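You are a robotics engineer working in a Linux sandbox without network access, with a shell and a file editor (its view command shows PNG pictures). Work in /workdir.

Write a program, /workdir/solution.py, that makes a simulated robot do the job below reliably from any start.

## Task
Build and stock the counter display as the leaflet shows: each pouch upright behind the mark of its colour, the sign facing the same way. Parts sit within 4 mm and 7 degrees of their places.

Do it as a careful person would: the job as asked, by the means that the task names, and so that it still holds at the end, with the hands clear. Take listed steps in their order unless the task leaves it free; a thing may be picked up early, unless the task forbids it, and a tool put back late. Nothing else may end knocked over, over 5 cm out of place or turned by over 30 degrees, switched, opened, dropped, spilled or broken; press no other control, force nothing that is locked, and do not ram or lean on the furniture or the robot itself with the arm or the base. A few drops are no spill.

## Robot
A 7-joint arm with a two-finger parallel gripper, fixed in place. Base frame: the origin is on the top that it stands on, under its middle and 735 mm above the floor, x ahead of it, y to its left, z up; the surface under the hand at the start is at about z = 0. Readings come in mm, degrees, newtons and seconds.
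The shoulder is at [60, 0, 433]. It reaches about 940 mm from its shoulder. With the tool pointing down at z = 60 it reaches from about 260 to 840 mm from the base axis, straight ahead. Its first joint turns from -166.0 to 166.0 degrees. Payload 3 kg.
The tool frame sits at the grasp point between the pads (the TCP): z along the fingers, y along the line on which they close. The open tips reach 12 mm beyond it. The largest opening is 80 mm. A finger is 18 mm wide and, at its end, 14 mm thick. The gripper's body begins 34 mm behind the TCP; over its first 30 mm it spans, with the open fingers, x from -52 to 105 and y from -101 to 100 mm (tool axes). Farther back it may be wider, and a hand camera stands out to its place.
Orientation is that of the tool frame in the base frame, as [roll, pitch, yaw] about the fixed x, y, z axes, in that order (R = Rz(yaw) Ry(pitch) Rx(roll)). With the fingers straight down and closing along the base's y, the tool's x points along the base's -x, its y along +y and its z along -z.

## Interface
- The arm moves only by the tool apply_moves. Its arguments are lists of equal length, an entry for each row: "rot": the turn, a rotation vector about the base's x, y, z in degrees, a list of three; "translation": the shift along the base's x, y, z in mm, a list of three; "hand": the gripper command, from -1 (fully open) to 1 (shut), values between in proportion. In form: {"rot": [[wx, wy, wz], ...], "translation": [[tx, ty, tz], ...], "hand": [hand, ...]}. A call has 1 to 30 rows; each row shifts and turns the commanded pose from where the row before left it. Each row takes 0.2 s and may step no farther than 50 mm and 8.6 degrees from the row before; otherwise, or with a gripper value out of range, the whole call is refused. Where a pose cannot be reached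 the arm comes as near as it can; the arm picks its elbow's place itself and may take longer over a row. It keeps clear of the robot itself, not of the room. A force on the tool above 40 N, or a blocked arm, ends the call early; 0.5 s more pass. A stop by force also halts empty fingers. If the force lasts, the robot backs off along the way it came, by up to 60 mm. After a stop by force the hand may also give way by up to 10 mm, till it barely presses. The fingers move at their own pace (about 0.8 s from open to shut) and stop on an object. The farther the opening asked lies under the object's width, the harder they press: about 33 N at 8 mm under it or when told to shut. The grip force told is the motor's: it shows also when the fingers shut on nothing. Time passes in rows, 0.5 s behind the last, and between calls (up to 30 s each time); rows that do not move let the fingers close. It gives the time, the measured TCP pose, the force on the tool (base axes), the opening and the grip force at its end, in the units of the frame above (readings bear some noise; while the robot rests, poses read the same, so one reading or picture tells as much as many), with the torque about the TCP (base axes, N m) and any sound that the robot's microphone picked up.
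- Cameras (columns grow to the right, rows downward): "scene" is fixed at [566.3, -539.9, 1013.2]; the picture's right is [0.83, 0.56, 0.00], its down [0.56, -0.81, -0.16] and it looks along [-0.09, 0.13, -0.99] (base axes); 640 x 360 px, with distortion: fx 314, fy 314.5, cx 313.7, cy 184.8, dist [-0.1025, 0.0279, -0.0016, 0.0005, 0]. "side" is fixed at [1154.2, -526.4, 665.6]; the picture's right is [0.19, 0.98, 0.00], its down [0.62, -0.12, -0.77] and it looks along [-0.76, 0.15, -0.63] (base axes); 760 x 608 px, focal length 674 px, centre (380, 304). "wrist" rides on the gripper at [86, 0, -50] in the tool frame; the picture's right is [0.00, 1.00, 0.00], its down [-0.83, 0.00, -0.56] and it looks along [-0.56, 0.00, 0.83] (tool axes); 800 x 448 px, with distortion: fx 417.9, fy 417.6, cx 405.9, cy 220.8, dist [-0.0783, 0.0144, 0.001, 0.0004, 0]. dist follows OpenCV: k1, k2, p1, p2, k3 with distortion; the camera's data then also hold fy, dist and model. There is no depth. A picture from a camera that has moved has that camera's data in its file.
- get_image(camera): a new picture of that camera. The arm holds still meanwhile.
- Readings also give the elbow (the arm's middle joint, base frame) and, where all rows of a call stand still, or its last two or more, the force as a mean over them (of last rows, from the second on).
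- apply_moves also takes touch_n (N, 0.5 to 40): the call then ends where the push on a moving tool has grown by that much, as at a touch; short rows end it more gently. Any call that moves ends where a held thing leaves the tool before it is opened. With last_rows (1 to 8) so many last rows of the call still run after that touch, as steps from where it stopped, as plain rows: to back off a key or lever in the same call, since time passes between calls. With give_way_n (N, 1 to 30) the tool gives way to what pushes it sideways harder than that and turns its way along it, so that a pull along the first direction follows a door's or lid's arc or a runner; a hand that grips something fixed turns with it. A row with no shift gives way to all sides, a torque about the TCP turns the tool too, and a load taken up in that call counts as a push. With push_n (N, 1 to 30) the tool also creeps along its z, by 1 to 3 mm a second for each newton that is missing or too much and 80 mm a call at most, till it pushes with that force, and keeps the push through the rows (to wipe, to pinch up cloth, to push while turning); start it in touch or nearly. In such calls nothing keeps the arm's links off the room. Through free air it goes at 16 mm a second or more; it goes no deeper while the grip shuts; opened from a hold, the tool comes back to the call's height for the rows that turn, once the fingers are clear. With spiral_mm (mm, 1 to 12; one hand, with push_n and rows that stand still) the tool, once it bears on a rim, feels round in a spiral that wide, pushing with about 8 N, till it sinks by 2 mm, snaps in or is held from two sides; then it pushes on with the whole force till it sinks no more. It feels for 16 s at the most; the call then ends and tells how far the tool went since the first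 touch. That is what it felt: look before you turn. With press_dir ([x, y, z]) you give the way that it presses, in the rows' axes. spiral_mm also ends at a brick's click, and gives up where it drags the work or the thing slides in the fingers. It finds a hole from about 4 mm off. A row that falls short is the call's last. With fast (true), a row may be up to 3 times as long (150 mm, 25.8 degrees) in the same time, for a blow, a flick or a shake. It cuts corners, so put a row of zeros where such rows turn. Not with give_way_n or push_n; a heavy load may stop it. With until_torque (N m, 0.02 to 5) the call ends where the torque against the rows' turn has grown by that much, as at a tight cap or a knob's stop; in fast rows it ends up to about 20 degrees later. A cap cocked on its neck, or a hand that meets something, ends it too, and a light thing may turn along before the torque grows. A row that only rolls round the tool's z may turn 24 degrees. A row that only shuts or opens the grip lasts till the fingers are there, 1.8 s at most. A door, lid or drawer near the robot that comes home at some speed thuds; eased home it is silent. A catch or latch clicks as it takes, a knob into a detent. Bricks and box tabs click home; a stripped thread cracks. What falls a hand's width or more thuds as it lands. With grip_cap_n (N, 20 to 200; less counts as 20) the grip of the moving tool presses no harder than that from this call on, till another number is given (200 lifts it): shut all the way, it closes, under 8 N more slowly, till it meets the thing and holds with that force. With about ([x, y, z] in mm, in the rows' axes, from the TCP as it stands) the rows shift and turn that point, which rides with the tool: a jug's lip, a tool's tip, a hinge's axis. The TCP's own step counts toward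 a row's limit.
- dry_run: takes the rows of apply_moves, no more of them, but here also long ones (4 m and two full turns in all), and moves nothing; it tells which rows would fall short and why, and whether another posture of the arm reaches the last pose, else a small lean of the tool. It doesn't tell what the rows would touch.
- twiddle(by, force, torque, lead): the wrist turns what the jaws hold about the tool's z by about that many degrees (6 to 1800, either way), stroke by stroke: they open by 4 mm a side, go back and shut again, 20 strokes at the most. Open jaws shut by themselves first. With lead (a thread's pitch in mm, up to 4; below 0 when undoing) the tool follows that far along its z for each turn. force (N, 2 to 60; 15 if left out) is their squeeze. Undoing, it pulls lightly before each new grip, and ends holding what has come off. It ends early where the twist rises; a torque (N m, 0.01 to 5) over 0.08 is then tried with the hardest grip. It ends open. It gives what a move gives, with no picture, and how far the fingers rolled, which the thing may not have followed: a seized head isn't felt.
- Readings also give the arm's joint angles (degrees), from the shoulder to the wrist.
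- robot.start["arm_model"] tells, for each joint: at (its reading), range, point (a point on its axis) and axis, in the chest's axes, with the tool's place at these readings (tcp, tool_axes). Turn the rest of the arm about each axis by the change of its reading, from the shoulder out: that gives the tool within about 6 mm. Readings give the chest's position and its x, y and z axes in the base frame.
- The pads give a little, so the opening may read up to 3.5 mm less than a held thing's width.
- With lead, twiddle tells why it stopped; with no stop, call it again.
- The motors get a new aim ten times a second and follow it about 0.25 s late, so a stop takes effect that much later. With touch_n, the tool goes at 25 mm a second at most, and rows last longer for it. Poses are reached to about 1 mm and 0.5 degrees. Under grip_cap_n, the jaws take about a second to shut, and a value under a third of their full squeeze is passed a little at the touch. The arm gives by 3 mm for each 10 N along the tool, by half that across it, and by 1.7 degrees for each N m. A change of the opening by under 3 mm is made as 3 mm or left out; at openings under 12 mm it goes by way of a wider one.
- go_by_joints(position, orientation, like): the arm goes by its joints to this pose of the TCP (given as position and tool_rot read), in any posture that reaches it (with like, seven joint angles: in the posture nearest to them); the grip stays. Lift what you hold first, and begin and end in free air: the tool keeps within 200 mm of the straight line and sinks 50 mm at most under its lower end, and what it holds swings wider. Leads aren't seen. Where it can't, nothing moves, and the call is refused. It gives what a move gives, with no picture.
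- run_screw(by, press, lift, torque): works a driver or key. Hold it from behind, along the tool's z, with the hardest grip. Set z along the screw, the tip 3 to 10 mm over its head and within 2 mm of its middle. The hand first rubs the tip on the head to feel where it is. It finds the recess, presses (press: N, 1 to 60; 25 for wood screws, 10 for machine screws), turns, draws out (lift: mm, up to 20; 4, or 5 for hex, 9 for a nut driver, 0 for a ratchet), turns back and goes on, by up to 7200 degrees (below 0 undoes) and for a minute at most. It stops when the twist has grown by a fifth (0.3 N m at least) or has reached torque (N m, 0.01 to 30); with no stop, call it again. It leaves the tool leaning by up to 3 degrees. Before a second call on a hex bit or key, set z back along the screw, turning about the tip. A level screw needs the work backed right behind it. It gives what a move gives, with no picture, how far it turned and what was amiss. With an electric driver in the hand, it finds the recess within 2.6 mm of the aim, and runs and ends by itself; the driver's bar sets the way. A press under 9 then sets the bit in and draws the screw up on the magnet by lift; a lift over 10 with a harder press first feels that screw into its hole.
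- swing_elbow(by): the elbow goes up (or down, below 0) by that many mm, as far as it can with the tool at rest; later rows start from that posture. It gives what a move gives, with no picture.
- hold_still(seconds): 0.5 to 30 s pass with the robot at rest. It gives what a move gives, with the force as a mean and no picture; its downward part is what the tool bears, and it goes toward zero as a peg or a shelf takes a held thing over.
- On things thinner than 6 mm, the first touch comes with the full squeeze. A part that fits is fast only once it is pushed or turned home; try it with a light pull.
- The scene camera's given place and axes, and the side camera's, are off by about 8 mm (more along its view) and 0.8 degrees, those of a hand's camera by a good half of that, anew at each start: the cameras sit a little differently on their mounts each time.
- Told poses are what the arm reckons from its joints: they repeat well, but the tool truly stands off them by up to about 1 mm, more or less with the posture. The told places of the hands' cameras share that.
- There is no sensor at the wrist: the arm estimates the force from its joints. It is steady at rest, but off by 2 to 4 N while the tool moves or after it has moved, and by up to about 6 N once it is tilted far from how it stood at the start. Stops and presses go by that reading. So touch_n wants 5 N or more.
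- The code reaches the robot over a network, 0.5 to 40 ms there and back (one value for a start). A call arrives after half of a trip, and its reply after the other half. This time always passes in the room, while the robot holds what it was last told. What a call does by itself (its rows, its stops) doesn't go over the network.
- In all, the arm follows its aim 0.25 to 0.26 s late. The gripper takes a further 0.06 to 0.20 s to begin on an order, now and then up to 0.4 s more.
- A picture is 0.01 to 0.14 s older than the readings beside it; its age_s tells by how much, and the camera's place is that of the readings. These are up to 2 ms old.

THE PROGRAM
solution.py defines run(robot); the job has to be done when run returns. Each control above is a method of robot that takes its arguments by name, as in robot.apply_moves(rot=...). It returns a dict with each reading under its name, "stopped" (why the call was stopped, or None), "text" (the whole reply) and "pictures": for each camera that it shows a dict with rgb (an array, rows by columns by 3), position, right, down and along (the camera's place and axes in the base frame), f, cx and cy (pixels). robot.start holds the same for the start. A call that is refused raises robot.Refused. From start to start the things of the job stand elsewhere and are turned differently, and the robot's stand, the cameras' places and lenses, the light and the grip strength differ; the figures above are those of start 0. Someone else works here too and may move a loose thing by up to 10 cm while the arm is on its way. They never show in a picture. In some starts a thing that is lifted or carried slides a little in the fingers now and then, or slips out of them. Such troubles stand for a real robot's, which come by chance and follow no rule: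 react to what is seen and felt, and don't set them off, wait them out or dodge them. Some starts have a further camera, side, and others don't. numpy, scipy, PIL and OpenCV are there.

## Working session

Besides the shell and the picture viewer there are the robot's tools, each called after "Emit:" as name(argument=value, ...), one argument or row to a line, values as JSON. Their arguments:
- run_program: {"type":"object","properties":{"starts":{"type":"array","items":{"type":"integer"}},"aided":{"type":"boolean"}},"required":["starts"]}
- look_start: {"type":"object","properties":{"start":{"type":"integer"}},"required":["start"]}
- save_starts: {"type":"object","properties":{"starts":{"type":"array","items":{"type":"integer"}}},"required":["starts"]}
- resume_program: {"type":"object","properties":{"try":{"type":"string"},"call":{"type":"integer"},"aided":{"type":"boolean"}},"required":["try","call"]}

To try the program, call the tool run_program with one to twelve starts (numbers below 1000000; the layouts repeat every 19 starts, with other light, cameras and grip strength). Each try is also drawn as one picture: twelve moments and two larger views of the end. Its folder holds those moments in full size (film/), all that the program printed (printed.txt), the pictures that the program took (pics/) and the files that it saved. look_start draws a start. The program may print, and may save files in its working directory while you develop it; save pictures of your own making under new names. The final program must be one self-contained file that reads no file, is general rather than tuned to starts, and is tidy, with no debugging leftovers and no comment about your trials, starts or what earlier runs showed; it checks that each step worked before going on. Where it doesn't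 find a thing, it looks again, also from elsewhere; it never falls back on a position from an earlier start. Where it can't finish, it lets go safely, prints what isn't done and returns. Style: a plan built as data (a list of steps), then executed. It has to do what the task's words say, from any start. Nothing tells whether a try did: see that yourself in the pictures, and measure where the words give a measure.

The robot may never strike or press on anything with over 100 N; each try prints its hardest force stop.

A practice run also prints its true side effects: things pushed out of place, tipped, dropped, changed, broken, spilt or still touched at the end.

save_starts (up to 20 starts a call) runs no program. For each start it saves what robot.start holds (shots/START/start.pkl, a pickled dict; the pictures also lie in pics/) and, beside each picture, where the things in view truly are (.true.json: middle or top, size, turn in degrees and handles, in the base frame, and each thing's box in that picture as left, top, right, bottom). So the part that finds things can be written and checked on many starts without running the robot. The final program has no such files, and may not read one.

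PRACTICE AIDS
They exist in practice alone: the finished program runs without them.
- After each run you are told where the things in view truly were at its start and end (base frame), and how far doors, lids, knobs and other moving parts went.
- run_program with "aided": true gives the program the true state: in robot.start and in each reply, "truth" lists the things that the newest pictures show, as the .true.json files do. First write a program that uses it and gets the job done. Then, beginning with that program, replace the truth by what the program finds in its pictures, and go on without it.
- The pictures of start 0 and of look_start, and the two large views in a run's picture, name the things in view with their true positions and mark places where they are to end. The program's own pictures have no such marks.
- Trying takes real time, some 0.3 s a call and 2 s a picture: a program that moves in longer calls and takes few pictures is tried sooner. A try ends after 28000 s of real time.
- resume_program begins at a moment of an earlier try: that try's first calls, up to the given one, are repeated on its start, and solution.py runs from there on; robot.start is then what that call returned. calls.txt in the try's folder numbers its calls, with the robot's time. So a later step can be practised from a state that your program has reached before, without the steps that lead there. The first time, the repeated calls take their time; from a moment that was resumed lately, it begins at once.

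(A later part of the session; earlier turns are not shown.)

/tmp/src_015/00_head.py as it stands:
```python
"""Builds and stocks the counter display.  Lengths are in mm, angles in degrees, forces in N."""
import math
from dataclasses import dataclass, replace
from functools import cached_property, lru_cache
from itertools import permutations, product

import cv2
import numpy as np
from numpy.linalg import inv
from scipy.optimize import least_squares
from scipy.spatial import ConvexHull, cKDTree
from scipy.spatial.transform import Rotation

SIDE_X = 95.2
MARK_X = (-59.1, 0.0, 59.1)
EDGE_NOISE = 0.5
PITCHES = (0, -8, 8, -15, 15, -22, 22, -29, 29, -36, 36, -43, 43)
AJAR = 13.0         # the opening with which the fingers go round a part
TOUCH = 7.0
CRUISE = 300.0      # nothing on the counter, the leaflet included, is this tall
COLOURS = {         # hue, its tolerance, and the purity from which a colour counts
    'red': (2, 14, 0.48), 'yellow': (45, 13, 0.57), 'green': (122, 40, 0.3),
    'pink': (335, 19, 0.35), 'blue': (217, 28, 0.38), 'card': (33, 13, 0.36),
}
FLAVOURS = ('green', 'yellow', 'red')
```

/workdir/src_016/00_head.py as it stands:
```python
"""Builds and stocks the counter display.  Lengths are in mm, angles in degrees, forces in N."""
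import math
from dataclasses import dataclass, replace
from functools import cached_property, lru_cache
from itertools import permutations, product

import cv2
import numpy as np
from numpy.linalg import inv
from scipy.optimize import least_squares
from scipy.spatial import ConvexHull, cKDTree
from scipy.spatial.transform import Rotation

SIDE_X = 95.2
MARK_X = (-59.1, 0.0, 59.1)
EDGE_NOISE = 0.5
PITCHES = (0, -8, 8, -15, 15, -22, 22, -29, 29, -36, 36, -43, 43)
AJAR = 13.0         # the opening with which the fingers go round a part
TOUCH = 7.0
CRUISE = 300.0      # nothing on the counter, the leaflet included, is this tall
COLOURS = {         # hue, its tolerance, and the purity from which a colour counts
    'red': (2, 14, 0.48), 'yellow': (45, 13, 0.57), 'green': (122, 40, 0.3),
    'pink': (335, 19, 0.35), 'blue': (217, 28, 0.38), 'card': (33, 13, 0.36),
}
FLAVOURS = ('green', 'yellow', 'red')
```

```bash
cd /workdir; ls; ls runs; wc -l src/*.py; cat src/00_head.py src/10_geometry.py
```

```text
__pycache__
dev
pics
runs
shots
solution.py
src
src_016
start0
tab.py
002_start1
003_start2
004_start14
005_start1
006_start4
007_start4
008_start0
008_start4
009_start4
010_start4
011_start1
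011_start2
011_start3
011_start4
012_start4
012_start5
012_start6
012_start7
012_start8
012_start9
013_start8
014_start7
014_start8
015_start10
015_start11
015_start12
015_start13
015_start14
015_start7
015_start8
015_start9
016_start0
016_start1
016_start11
016_start15
016_start16
016_start17
016_start18
016_start2
016_start3
016_start4
016_start5
016_start6
017_start0
017_start13
017_start17
017_start4
017_start5
017_start9
018_start0
018_start5
019_start13
019_start5
020_start17
020_start18
020_start7
020_start8
021_start0
021_start2
021_start3
021_start4
021_start6
021_start9
    31 src/00_head.py
   209 src/10_geometry.py
   274 src/20_vision.py
   137 src/25_kinds.py
   187 src/30_arm.py
   328 src/40_planner.py
   127 src/50_finding.py
   110 src/55_astray.py
   582 src/60_job.py
  1985 total
"""Builds and stocks the counter display.  Lengths are in mm, angles in degrees, forces in N."""
import math
from collections import Counter, defaultdict
from dataclasses import dataclass, replace
from functools import cached_property, lru_cache
from itertools import islice, permutations, product

import cv2
import numpy as np
from numpy.linalg import inv
from scipy.optimize import least_squares
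from scipy.spatial import ConvexHull, cKDTree
from scipy.spatial.transform import Rotation

SIDE_X = 95.2
MARK_X = (-59.1, 0.0, 59.1)
EDGE_NOISE = 0.5
PITCHES = (0, -8, 8, -15, 15, -22, 22, -29, 29, -36, 36, -43, 43)
LEANS = (0, 5, -5, 10, -10)
TOUCH = 7.0
FLAT = 14.0         # the cost of laying a part down, after which it has to be stood up yet
CARRY = 205.0       # a part that is carried so high clears all but the leaflet and the sign
CRUISE = 300.0      # nothing on the counter, the leaflet included, is this tall
COLOURS = {         # hue, its tolerance, and the purity from which a colour counts
    'red': (2, 14, 0.48), 'yellow': (45, 13, 0.57), 'green': (122, 40, 0.3),
    'pink': (335, 19, 0.35), 'blue': (217, 28, 0.38),
}
TINTS = {           # log(red / green) and log(green / blue) over those of the counter, and their tolerances
    'counter': (0, 0, 0.06, 0.085), 'paper': (-0.12, -0.15, 0.08, 0.09), 'card': (0.07, 0.25, 0.11, 0.17),
}
FLAVOURS = ('green', 'yellow', 'red')


# ---------------------------------------------------------------- geometry

def unit(vector):
    return np.asarray(vector, float) / np.linalg.norm(vector)


def wrap(angle):
    return (angle + 180) % 360 - 180


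def pose(turn, place):
    result = np.eye(4)
    result[:3, :3], result[:3, 3] = turn, place
    return result


def shift(x=0.0, y=0.0, z=0.0):
    return pose(np.eye(3), (x, y, z))


def spin(x=0.0, y=0.0, z=0.0):
    """A turn by a rotation vector in degrees."""
    return pose(Rotation.from_rotvec((x, y, z), degrees=True).as_matrix(), 0)


def nudge(change):
    """The pose for a shift and a rotation vector, or the poses for rows of them."""
    change = np.asarray(change, float)
    result = np.tile(np.eye(4), change.shape[:-1] + (1, 1))
    result[..., :3, :3] = Rotation.from_rotvec(change[..., 3:], degrees=True).as_matrix()
    result[..., :3, 3] = change[..., :3]
    return result


def nudges(axis, amounts):
    """Poses for shifts along an axis (0 to 2) or turns about it (3 to 5)."""
    return nudge(np.outer(amounts, np.eye(6)[axis]))


def difference(origin, other):
    """The shift and the turn that lead from one pose to another, in the first one's axes."""
    step = inv(origin) @ other
    return np.r_[step[:3, 3], Rotation.from_matrix(step[:3, :3]).as_rotvec(degrees=True)]


def apply(transform, points):
    offset = transform[:3, 3] if transform.ndim == 2 else transform[:, None, :3, 3]
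    return np.asarray(points, float) @ transform[..., :3, :3].swapaxes(-1, -2) + offset


def yaw_of(transform):
    return np.degrees(np.arctan2(transform[1, 0], transform[0, 0]))


def levelled(place, height):
    return shift(*place[:2, 3], height) @ spin(z=yaw_of(place))


def hand_turn(heading, pitch=0.0):
    """Fingers down and the hand camera looking toward heading; pitch swings the fingertips that way."""
    return spin(z=heading) @ spin(y=180 - pitch)


def tilt_of(place):
    return np.degrees(np.arccos(np.clip(place[..., 2, 2], -1, 1)))


def box(*axes):
    return np.array(list(product(*axes)), float)


def outline(corners):
    return [(corner, corners[(i + 1) % len(corners)]) for i, corner in enumerate(corners)]


class Shape:
    """Convex solids (for hiding and clearance) and the edges that show in pictures.

    The edges of a labelled shape run counterclockwise round patches of vivid colour.
    """

    def __init__(self, solids, edges=(), labelled=False, spacing=5):
        self.labelled = labelled
        hulls = [ConvexHull(corners) for corners in solids]
        faces = [np.unique(hull.equations.round(6), axis=0) for hull in hulls]
        self.faces = np.array([np.resize(face, (max(map(len, faces)), 4)) for face in faces])
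        self.corners = np.vstack(solids)
        self.hull = self.corners[ConvexHull(self.corners).vertices]
        self.middle = (self.corners.min(0) + self.corners.max(0)) / 2
        self.half = self.corners.max(0) - self.middle
        self.radius = np.linalg.norm(self.corners - self.middle, axis=1).max()
        skin = []
        for hull in hulls:
            for a, b, c in hull.points[hull.simplices]:
                count = int(max(np.linalg.norm(b - a), np.linalg.norm(c - a)) / 0.6 / spacing) + 1
                u, v = np.array([(i, j) for i in range(count + 1) for j in range(count + 1 - i)]).T / count
                skin.append(a + np.outer(u, b - a) + np.outer(v, c - a))
        skin = np.vstack([self.corners] + skin)
        self.skin = skin[np.unique((skin / spacing).round(), axis=0, return_index=True)[1]]
        samples = []
        for number, (a, b) in enumerate(np.array(edges, float)):
            length = np.linalg.norm(b - a)
            count = max(2, int(length / 3.5))
            for share in (np.arange(count) + 1) / (count + 1):
                samples.append((*(a + share * (b - a)), *(b - a) / length, number))
        samples = np.array(samples).reshape(-1, 7)
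        self.points, self.tangents, self.edge_numbers = samples[:, :3], samples[:, 3:6], samples[:, 6]

    def distance(self, points):
        """A lower bound of each point's distance from the shape, below 0 inside."""
        return (points @ self.faces[..., :3].transpose(0, 2, 1) + self.faces[:, None, :, 3]).max(2).min(0)

    def entry(self, eye, points, grown=0.0):
        """At what share of its length each line from the eye to a point enters the shape; inf if it doesn't."""
        near = (self.faces[..., :3] @ eye + self.faces[..., 3] - grown)[:, None]
        far = points @ self.faces[..., :3].transpose(0, 2, 1) + self.faces[:, None, :, 3] - grown
        with np.errstate(divide='ignore', invalid='ignore'):
            crossing = near / (near - far)
        enters = np.where(near > 0, np.where(far > 0, 2, crossing), 0).max(2)
        leaves = np.where((far > 0) & (near <= 0), crossing, 1).min(2)
        return np.where(enters < leaves, enters, np.inf).min(0)


def extrusion(profile, thickness, axis):
    """An upright profile, drawn out along x (axis 0) or y (axis 1)."""
    def corner(u, z, side):
        return (side * thickness / 2, u, z) if axis == 0 else (u, side * thickness / 2, z)

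    sides = outline(profile)
    cuts = sorted({u for u, _ in profile})
    solids = []
    for left, right in zip(cuts, cuts[1:]):
        spans = [sorted(side) for side in sides if min(side)[0] <= left and max(side)[0] >= right]
        solids.append([corner(u, np.interp(u, *zip(*span)), side)
                       for span in spans for u in (left, right) for side in (-1, 1)])
    edges = [(corner(*a, side), corner(*b, side)) for a, b in sides for side in (-1, 1) if math.dist(a, b) > 3]
    edges += [(corner(*a, -1), corner(*a, 1)) for a in profile]
    return Shape(solids, edges)


def side_shape():
    def notch(y, top):
        return [(y - 5.5, top), (y - 3.45, top - 2), (y - 3.45, top - 18),
                (y + 3.45, top - 18), (y + 3.45, top - 2), (y + 5.5, top)]

    notches = notch(-40, 56) + notch(-8, 96) + notch(24, 131.2) + notch(40, 168)
    return extrusion([(-53, 0), (-53, 52.5), (-50, 56)] + notches + [(50, 168), (53, 165), (53, 0)], 6, 0)


def board_shape(height):
    """A rail or the sign: a board with two notches in its lower edge."""
    half = [(89.3, 0), (91.3, 2), (91.3, 18), (99.5, 18), (99.5, 2), (101.5, 0),
            (110, 0), (110, height - 3), (107, height)]
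    return extrusion(half + [(-x, z) for x, z in half[::-1]], 6, 1)


def step_shape():
    return extrusion([(-18.8, 0), (-18.8, 48), (13.2, 48), (13.2, 61.8), (18.8, 61.8), (18.8, 0)], 180.6, 0)


def pouch_shape():
    """The film is clear, so only the two labels give edges."""
    body = box((-27.5, 27.5), (-10.5, 10.5), (0, 56))
    roof = np.vstack([box((-27.5, 27.5), (-10.5, 10.5), (56,)), box((-27.5, 27.5), (-0.4, 0.4), (80,))])
    fin = box((-27.5, 27.5), (-0.4, 0.4), (80, 92))
    end = [(22.3, 1, 81.3), (22.3, 4.9, 71.4), (22.3, 9.9, 61.5)]
    label = [(-22.3, 1, 81.3)] + end + [(-x, y, z) for x, y, z in end[:0:-1]]
    return Shape([body, roof, fin], outline(label) + outline(apply(spin(z=180), label)), labelled=True)


def base_shape():
    inner, outer, end, front, back, top = SIDE_X - 3.4, SIDE_X + 3.4, 53.5, -11.9, 27.9, 24
    solids = [box((-inner, inner), (-66, front), (0, top)), box((-inner, inner), (back, 66), (0, top)),
              box((-inner, inner), (front - 1, back + 1), (0, 16))]
    edges = outline([(-118, -66, top), (118, -66, top), (118, 66, top), (-118, 66, top)])
    edges += [((-inner, y, z), (inner, y, z)) for y in (front, back) for z in (16, top)]
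    for s in (-1, 1):
        solids += [box((s * outer, s * 118), (-66, 66), (0, top))]
        solids += [box((s * (inner - 1), s * (outer + 1)), (y * end, y * 66), (0, top)) for y in (-1, 1)]
        slot = [(inner, front), (inner, -end), (outer, -end), (outer, end), (inner, end), (inner, back)]
        edges += outline([(s * x, y, top) for x, y in slot])[:-1]
    for x in MARK_X:
        edges += outline([(x - 26, -63.6, 24.6), (x + 26, -63.6, 24.6), (x + 26, -46.6, 24.6), (x - 26, -46.6, 24.6)])
    return Shape(solids, edges)


def leaflet_shape(margin):
    sheet = np.array([(-210 - margin, 0, 0), (210 + margin, 0, 0), (210 + margin, 186, 265), (-210 - margin, 186, 265)])
    return Shape([np.vstack([sheet - (0, margin, 0), sheet + (0, 2 + margin, 0)])], outline(sheet), spacing=12)


@lru_cache(maxsize=None)
def finger_shape(opening):
    solids = []
    for s in (-1, 1):
        y = s * opening / 2
        solids += [box((-9, 9), (y, y + s * 14), (-8, 12)),
                   np.vstack([box((-9, 9), (y, y + s * 15), (-6,)), box((-11, 11), (y, y + s * 27), (-24, -34))])]
    return Shape(solids)


def palm_shape():
    """The hand without its fingers: body, counter block, wrist, camera and the camera's stalk."""
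    camera = apply(shift(86, 0, -50) @ spin(y=-34), box((-17, 17), (-17, 17), (-32, 0)))
    stalk = np.vstack([box((22,), (-7, 7), (-103, -87)), box((92,), (-7, 7), (-81, -65))])
    return Shape([box((-24, 24), (-101, 100), (-110, -34)), box((-52, -22), (-20, 20), (-95, -34)),
                  box((-50, 50), (-101, 50), (-260, -100)), camera, stalk])
```

```bash
cd /workdir; cat src/25_kinds.py src/30_arm.py
```

```text
# ---------------------------------------------------------------- the kit and the plan

@dataclass(frozen=True, eq=False)
class Kind:
    name: str
    shape: Shape
    patches: tuple = ()         # level cuts (x, y, half length, half width, z) in which its colour shows
    colourings: tuple = ()      # the colours that those patches may have
    floor: float = 6.0          # the height at which it stands at first
    sure: float = 0.68          # the share of its edges that proves it to be there
    holds: tuple = ()           # places (x, y) on its upper edge where it may be held, the best first
    depth: float = 0.0          # how far under that edge the fingertips may go
    heading: float = 0.0        # of the hand, in the part's frame, for pads flat on its faces
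    thickness: float = 5.5      # the opening when it is held there
    ajar: float = 13.0          # the opening with which the fingers go round it
    reversible: bool = False    # it may go in either way round
    hops: tuple = ()            # sideways offsets (x, y) to try when it won't go in
    slack: float = 10.0         # it counts as home if it stops no farther over its seat
    spans: tuple = ()           # where it may be pinched if it has fallen: (x, y, z, axis, width)
    stances: tuple = ()         # how it may be set down: (cost, turn about x, turn about y)

    @property
    def axes(self):
        """A pose in its middle, with x along it."""
        return shift(*self.shape.middle) @ spin(z=self.heading)

    def proved(self, fit, allowance=0.0):
        return fit.support > self.sure - allowance and fit.ends > 0.75 * self.sure - allowance / 2


def both_ways(*places, y=0):
    return ((0, y), *[(sign * x, y) for x in places for sign in (1, -1)])


def plain(*colours):
    return tuple((colour,) * 3 for colour in colours)


def board_spans(height):
    return tuple((x, 0, height / 2, axis, width) for axis, width in ((2, height), (1, 6))
                 for x in (0, 35, -35, 70, -70))


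NUDGES = ((0, 0), (0, 0), (2.5, 0.8), (-2.5, -0.8), (2.5, -0.8), (-2.5, 0.8), (5.5, 0), (-5.5, 0))
BOARD_STANCES = ((0, 0, 0), (3, 0, 90), (3, 0, -90), (FLAT, 90, 0), (FLAT, -90, 0))
BASE = Kind('base', base_shape(), tuple((x, -55, 25, 7, 24.6) for x in MARK_X), tuple(permutations(FLAVOURS)),
            floor=0.0)
SIDE = Kind('side', side_shape(), ((0, 0, 3, 51, 30), (0, 21, 3, 30, 75), (0, 40, 3, 12, 125)), plain('card'),
            holds=tuple((0, y) for y in (42, 34, 24, 12, 4)), depth=34, heading=90, slack=6,
            hops=2 * both_ways(0.3, 0.1, 0.6) + both_ways(1, 1.5),
            spans=((0, 42, 150, 1, 22), *[(0, y, z, 0, 6) for y, z in ((42, 140), (44, 85), (44, 10), (0, 10), (-44, 20), (2, 85))]),
            stances=((0, 0, 0), (3, -90, 0), (FLAT, 0, 90), (FLAT, 0, -90)))
STEP = Kind('step block', step_shape(), ((0, 0, 89, 17, 46), (0, 16, 89, 3, 60)), plain('blue'),
            holds=both_ways(12, 24, 32, 38, y=16), depth=12, slack=5,
            hops=((0, 0), (0, 0), (-0.1, 0), (0, 0.8), (-0.1, -0.8), (0, 1.5), (0, -1.5)),
            spans=tuple((x, *span) for x in (0, 35, -35, 70, -70) for span in (
                (-10, 24, 2, 48), (16, 30.9, 2, 61.8), (0, 10, 1, 37.6), (0, 38, 1, 37.6))),
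            stances=BOARD_STANCES)
RAIL = Kind('rail', board_shape(36), ((0, 0, 108, 3, 34), (0, 0, 108, 3, 24)), plain('pink'),
            holds=both_ways(8, 16, 24, 34), depth=24, reversible=True, hops=NUDGES,
            spans=board_spans(36), stances=BOARD_STANCES)
SIGN = Kind('sign', board_shape(68), ((0, 0, 108, 3, 66), (0, 0, 108, 3, 54)), plain('yellow'),
            holds=both_ways(8, 16, 24), depth=30, hops=NUDGES, spans=board_spans(68), stances=BOARD_STANCES)
POUCH = Kind('pouch', pouch_shape(), ((0, 0, 21, 3, 76), (0, 0, 21, 7, 64)), plain(*FLAVOURS), sure=0.38,
             holds=both_ways(6, 12), depth=11, thickness=1.1, ajar=9, reversible=True,
             hops=((0, 0), (0, 0), (0, 1.5), (0, -1.5), (2, 0), (-2, 0), (0, 2.5), (0, -2.5)),
             spans=((0, 0, 54, 0, 55), (0, 0, 44, 0, 55), (0, 0, 25, 0, 55), (0, 0, 46, 1, 21), (0, 0, 20, 1, 21)),
             stances=((0, 0, 0), (0.5, 8, 0), (0.5, -8, 0), (5, 0, 90), (5, 0, -90), (FLAT, 90, 0), (FLAT, -90, 0)))
LEAFLET = Kind('leaflet', leaflet_shape(9), floor=0.0)
MARK = Kind('mark', Shape([box((-28, 28), (-66.5, -45), (0, 25))]))
PARTS = (SIGN, RAIL, SIDE, POUCH, STEP)
STANCES = (spin(), spin(y=90), spin(y=-90), spin(x=90), spin(x=-90), spin(x=180))


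@dataclass(frozen=True)
class Step:
    name: str
    kind: Kind
    seat: tuple         # the middle of the part's foot, in the base's frame
    entry: float        # the height over the seat at which the part first comes between others
    mark: int = None    # the colour mark that a pouch stands behind
    berth: float = 0.0  # how far it keeps along x from its neighbour on the way in
    drops: range = range(1)     # how far over its seat it may be let go


def row_of_pouches(row, y, z, drops):
    return [Step(f'{row} {place} pouch', POUCH, (MARK_X[mark], y, z), 92, mark, 2 * (mark - 1), drops)
            for mark, place in ((1, 'middle'), (0, 'left'), (2, 'right'))]


PLAN = [
    Step('left side', SIDE, (-SIDE_X, 0, 10), 14),
    Step('right side', SIDE, (SIDE_X, 0, 10), 14),
    Step('step block', STEP, (0, 8, 16), 126),
    Step('front rail', RAIL, (0, -40, 30), 36),
    Step('middle rail', RAIL, (0, -8, 70), 36),
    Step('back rail', RAIL, (0, 24, 105.2), 36),
    *row_of_pouches('back', 8.3, 64, drops=range(2, 3)),
    *row_of_pouches('front', -24.3, 24, drops=range(2, 15)),
    Step('sign', SIGN, (0, 40, 142), 36),
]


@dataclass(eq=False)
class Thing:
    kind: Kind
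    pose: np.ndarray
    colours: tuple = None
    step: Step = None       # the step that has put it into the display
    seated: bool = None     # whether it sits there as it should; None till that is seen
    astray: bool = False    # it does not stand upright on its tray

    @property
    def shape(self):
        return self.kind.shape

    @property
    def middle(self):
        return apply(self.pose, self.shape.middle)

    def showing(self, colour):
        """What there is of a colour on it, as a list of things."""
        if self.kind is BASE and colour in FLAVOURS:
            return [Thing(MARK, self.pose @ shift(x=MARK_X[self.colours.index(colour)]))]
        return [self] * (self.kind is LEAFLET or colour == ('card' if self.kind is BASE else self.colours[0]))

    def depths_in(self, other):
        """How deep each point of its skin lies inside another thing."""
        return -other.shape.distance(apply(inv(other.pose) @ self.pose, self.shape.skin))

    def overlaps(self, other):
        return (self.depths_in(other) > -2).mean() > 0.08

    def pierces(self, other):
        return other.kind is not LEAFLET and (self.depths_in(other) > 2.5).mean() > 0.04


# ---------------------------------------------------------------- the arm

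class Trouble(Exception):
    """Something went otherwise than planned; the step is begun anew."""


class Kinematics:
    """The arm's chain, for choosing postures with the elbow up and the joints off their stops."""

    def __init__(self, start):
        model = start['arm_model']
        axes, origin = np.array(start['chest axes'], float).T, np.array(start['chest position'], float)
        self.at = np.array(model['at'], float)
        self.low, self.high = np.array(model['range'], float).T
        self.points = np.array(model['point']) @ axes.T + origin
        self.axes = np.array([unit(axes @ axis) for axis in model['axis']])
        self.tool = pose(axes @ np.array(model['tool_axes']).T, axes @ model['tcp'] + origin)
        self.shoulder = self.points[0]

    def bearing(self, places):
        away = np.asarray(places)[..., :2] - self.shoulder[:2]
        return np.degrees(np.arctan2(away[..., 1], away[..., 0]))

    def forward(self, joints):
        """Tool poses, and each joint's point and axis, for rows of joint angles."""
        chain = np.tile(np.eye(4), (len(joints), 1, 1))
        points, axes = [], []
        for point, axis, angle in zip(self.points, self.axes, np.radians(joints - self.at).T):
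            points.append(chain[:, :3, :3] @ point + chain[:, :3, 3])
            axes.append(chain[:, :3, :3] @ axis)
            twist = np.zeros((4, 4))
            twist[:3, :3], twist[:3, 3] = np.cross(np.eye(3), axis), np.cross(point, axis)
            chain = chain @ (np.eye(4) + np.multiply.outer(np.sin(angle), twist)
                             + np.multiply.outer(1 - np.cos(angle), twist @ twist))
        return chain @ self.tool, np.stack(points, 1), np.stack(axes, 1)

    def solve(self, poses, seeds=None):
        """Joint angles for each tool pose, and how strained each posture is (inf if out of reach)."""
        poses = np.asarray(poses)
        if seeds is not None:
            return self.descend(poses, np.array(seeds, float))
        bearing = self.bearing(poses[:, :3, 3])
        heading = np.degrees(np.arctan2(poses[:, 1, 1], poses[:, 0, 1])) - 90
        middle = (self.low[6] + self.high[6]) / 2
        seeds = np.tile([0., 25, 0, 115, 0, 40, 0], (len(poses), 1))
        seeds[:, 0], seeds[:, 6] = bearing, middle + wrap(bearing - heading - middle)
        joints, strain = self.descend(poses, seeds.copy())
        hard = np.flatnonzero((strain > 5) & (joints[:, 3] > 100))
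        for swing in (-30, 30) if len(hard) else ():
            other, other_strain = self.descend(poses[hard], seeds[hard] + [-swing, 0, swing, 0, 0, 0, 0])
            better = other_strain < strain[hard]
            joints[hard[better]], strain[hard[better]] = other[better], other_strain[better]
        return joints, strain

    def descend(self, poses, joints):
        upright = np.array([0, 0, 1, 0, 0, 0, 0])
        margin = np.array([12, 12, 12, 6, 12, 8, 14])
        for count in range(28):
            tools, points, axes = self.forward(joints)
            turn = Rotation.from_matrix(poses[:, :3, :3] @ tools[:, :3, :3].transpose(0, 2, 1)).as_rotvec()
            error = np.hstack([poses[:, :3, 3] - tools[:, :3, 3], 300 * turn])
            jacobian = np.radians(np.concatenate([np.cross(axes, tools[:, None, :3, 3] - points), 300 * axes], 2))
            over = joints - np.clip(joints, self.low + margin, self.high - margin)
            ease = 0.01 if count < 23 else 0.0
            damping = 0.02 + ease * (60 * (over != 0) + upright)
            normal = jacobian @ jacobian.transpose(0, 2, 1) + damping[:, :, None] * np.eye(7)
            pull = (jacobian @ error[:, :, None])[:, :, 0] - ease * (60 * over + upright * joints)
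            step = np.linalg.solve(normal, pull[:, :, None])[:, :, 0]
            joints += step * np.minimum(1, 20 / (np.abs(step).max(1, keepdims=True) + 1e-9))
        slack = np.minimum(joints - self.low, self.high - joints)
        out = np.radians(self.bearing(poses[:, :3, 3]))
        elbow = points[:, 3] - self.shoulder
        aside = np.abs(elbow[:, 1] * np.cos(out) - elbow[:, 0] * np.sin(out))
        behind = np.maximum(0, -elbow[:, 0] * np.cos(out) - elbow[:, 1] * np.sin(out))
        strain = (aside / 80) ** 2 + (behind / 70) ** 2 + (np.maximum(0, 55 - joints[:, 3]) / 10) ** 2
        strain += (np.maximum(0, np.abs(joints[:, 4]) - 55) / 30) ** 2
        strain += 6 * (np.maximum(0, 1 - slack / (2 * margin)) ** 2).sum(1)
        reached = (np.linalg.norm(error, axis=1) < 0.5) & (slack.min(1) > 1.5) & (joints[:, 3] > 32)
        natural = (aside < 160) & (behind < 130) & (np.abs(joints[:, 4]) < 115)
        return joints, np.where(reached & natural, strain, np.inf)


def between(start, end, share):
    turn = Rotation.from_matrix(end[:3, :3] @ start[:3, :3].T).as_rotvec() * share
    return pose(Rotation.from_rotvec(turn).as_matrix() @ start[:3, :3], start[:3, 3] + share * (end - start)[:3, 3])


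def gap(start, end):
    """The distance and the angle between two poses."""
    step = difference(start, end)
    return np.linalg.norm(step[:3]), np.linalg.norm(step[3:])


class Arm:
    """The robot's controls, with the commanded pose (aim) and the measured one (tool) kept up to date."""

    def __init__(self, robot):
        self.robot = robot
        self.kinematics = Kinematics(robot.start)
        self.note(robot.start)
        self.aim = self.tool
        self.asked_opening = min(self.opening, 80.0)
        self.told_mount = inv(self.tool) @ View(robot.start['pictures']['wrist']).told
        self.mount = np.eye(4)
        self.counter_tint = None

    def note(self, reading):
        self.reading = reading
        self.tool = pose(Rotation.from_euler('xyz', reading['tool_rot'], degrees=True).as_matrix(), reading['position'])
        self.joints = np.array(reading['joint angles'], float)
        self.opening = reading['opening']
        if reading['stopped']:
            self.aim = self.tool
        return reading['stopped']

    def arrival(self):
        """None if the tool has come to its aim."""
        length, angle = gap(self.aim, self.tool)
        if length < 6 and angle < 4:
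            return None
        self.aim = self.tool
        return 'the arm fell short'

    def glide(self, *goals, pace=30.0, **options):
        """Straight moves through the goals at pace mm a row.  Returns why they were stopped, or None."""
        rows = []
        for goal in goals:
            length, angle = gap(self.aim, goal)
            count = max(1, math.ceil(length / pace), math.ceil(angle / min(8.0, pace / 2)))
            turn = Rotation.from_matrix(goal[:3, :3] @ self.aim[:3, :3].T).as_rotvec(degrees=True)
            rows += [((turn / count).tolist(), ((goal - self.aim)[:3, 3] / count).tolist())] * count
            self.aim = goal
        for first in range(0, len(rows), 30):
            turns, shifts = map(list, zip(*rows[first:first + 30]))
            hand = [1 - self.asked_opening / 40] * len(turns)
            if self.note(self.robot.apply_moves(rot=turns, translation=shifts, hand=hand, **options)):
                return self.reading['stopped']
        return self.arrival()

    def swing(self, goal, joints, splits=2):
        """A move by joints to a chosen posture, in parts if need be.  Returns why it was stopped, or None."""
        angles = Rotation.from_matrix(goal[:3, :3]).as_euler('xyz', degrees=True)
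        try:
            reading = self.robot.go_by_joints(position=goal[:3, 3].tolist(), orientation=angles.tolist(),
                                              like=joints.tolist())
        except self.robot.Refused as refusal:
            halfway = (self.joints + joints) / 2
            via = self.kinematics.forward(halfway[None])[0][0]
            via[2, 3] = max(via[2, 3], min(self.aim[2, 3], goal[2, 3]))
            if not splits:
                return str(refusal)
            return self.swing(via, halfway, splits - 1) or self.swing(goal, joints, splits - 1)
        self.aim = goal
        return self.note(reading) or self.arrival()

    def trim(self, goal, lead=(0, 0, 0), within=0.5):
        """Brings a point in the tool's frame to its place at the goal; the joints stick too much for a finer turn."""
        for _ in range(4):
            miss = apply(goal, lead) - apply(self.tool, lead)
            if gap(self.tool, goal)[1] > 0.6:
                stopped = self.glide(goal @ inv(self.tool) @ self.aim)
            elif np.linalg.norm(miss * (1, 1, 0.6)) > within:
                stopped = self.glide(shift(*0.8 * miss) @ self.aim)
            else:
                return
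            if stopped:
                return

    def grip(self, opening):
        self.asked_opening = float(opening)
        return self.glide(self.aim)

    def rest(self, seconds=0.5):
        self.note(self.robot.hold_still(seconds=seconds))

    def look(self):
        """A picture from the hand camera, taken at rest."""
        self.rest()
        view = View(self.robot.get_image(camera='wrist')['pictures']['wrist'])
        view.eye = view.told @ self.mount
        view.tool, view.opening, view.counter_tint = self.tool, self.opening, self.counter_tint
        return view

    def overview(self):
        return View(self.robot.get_image(camera='scene')['pictures']['scene'])
```

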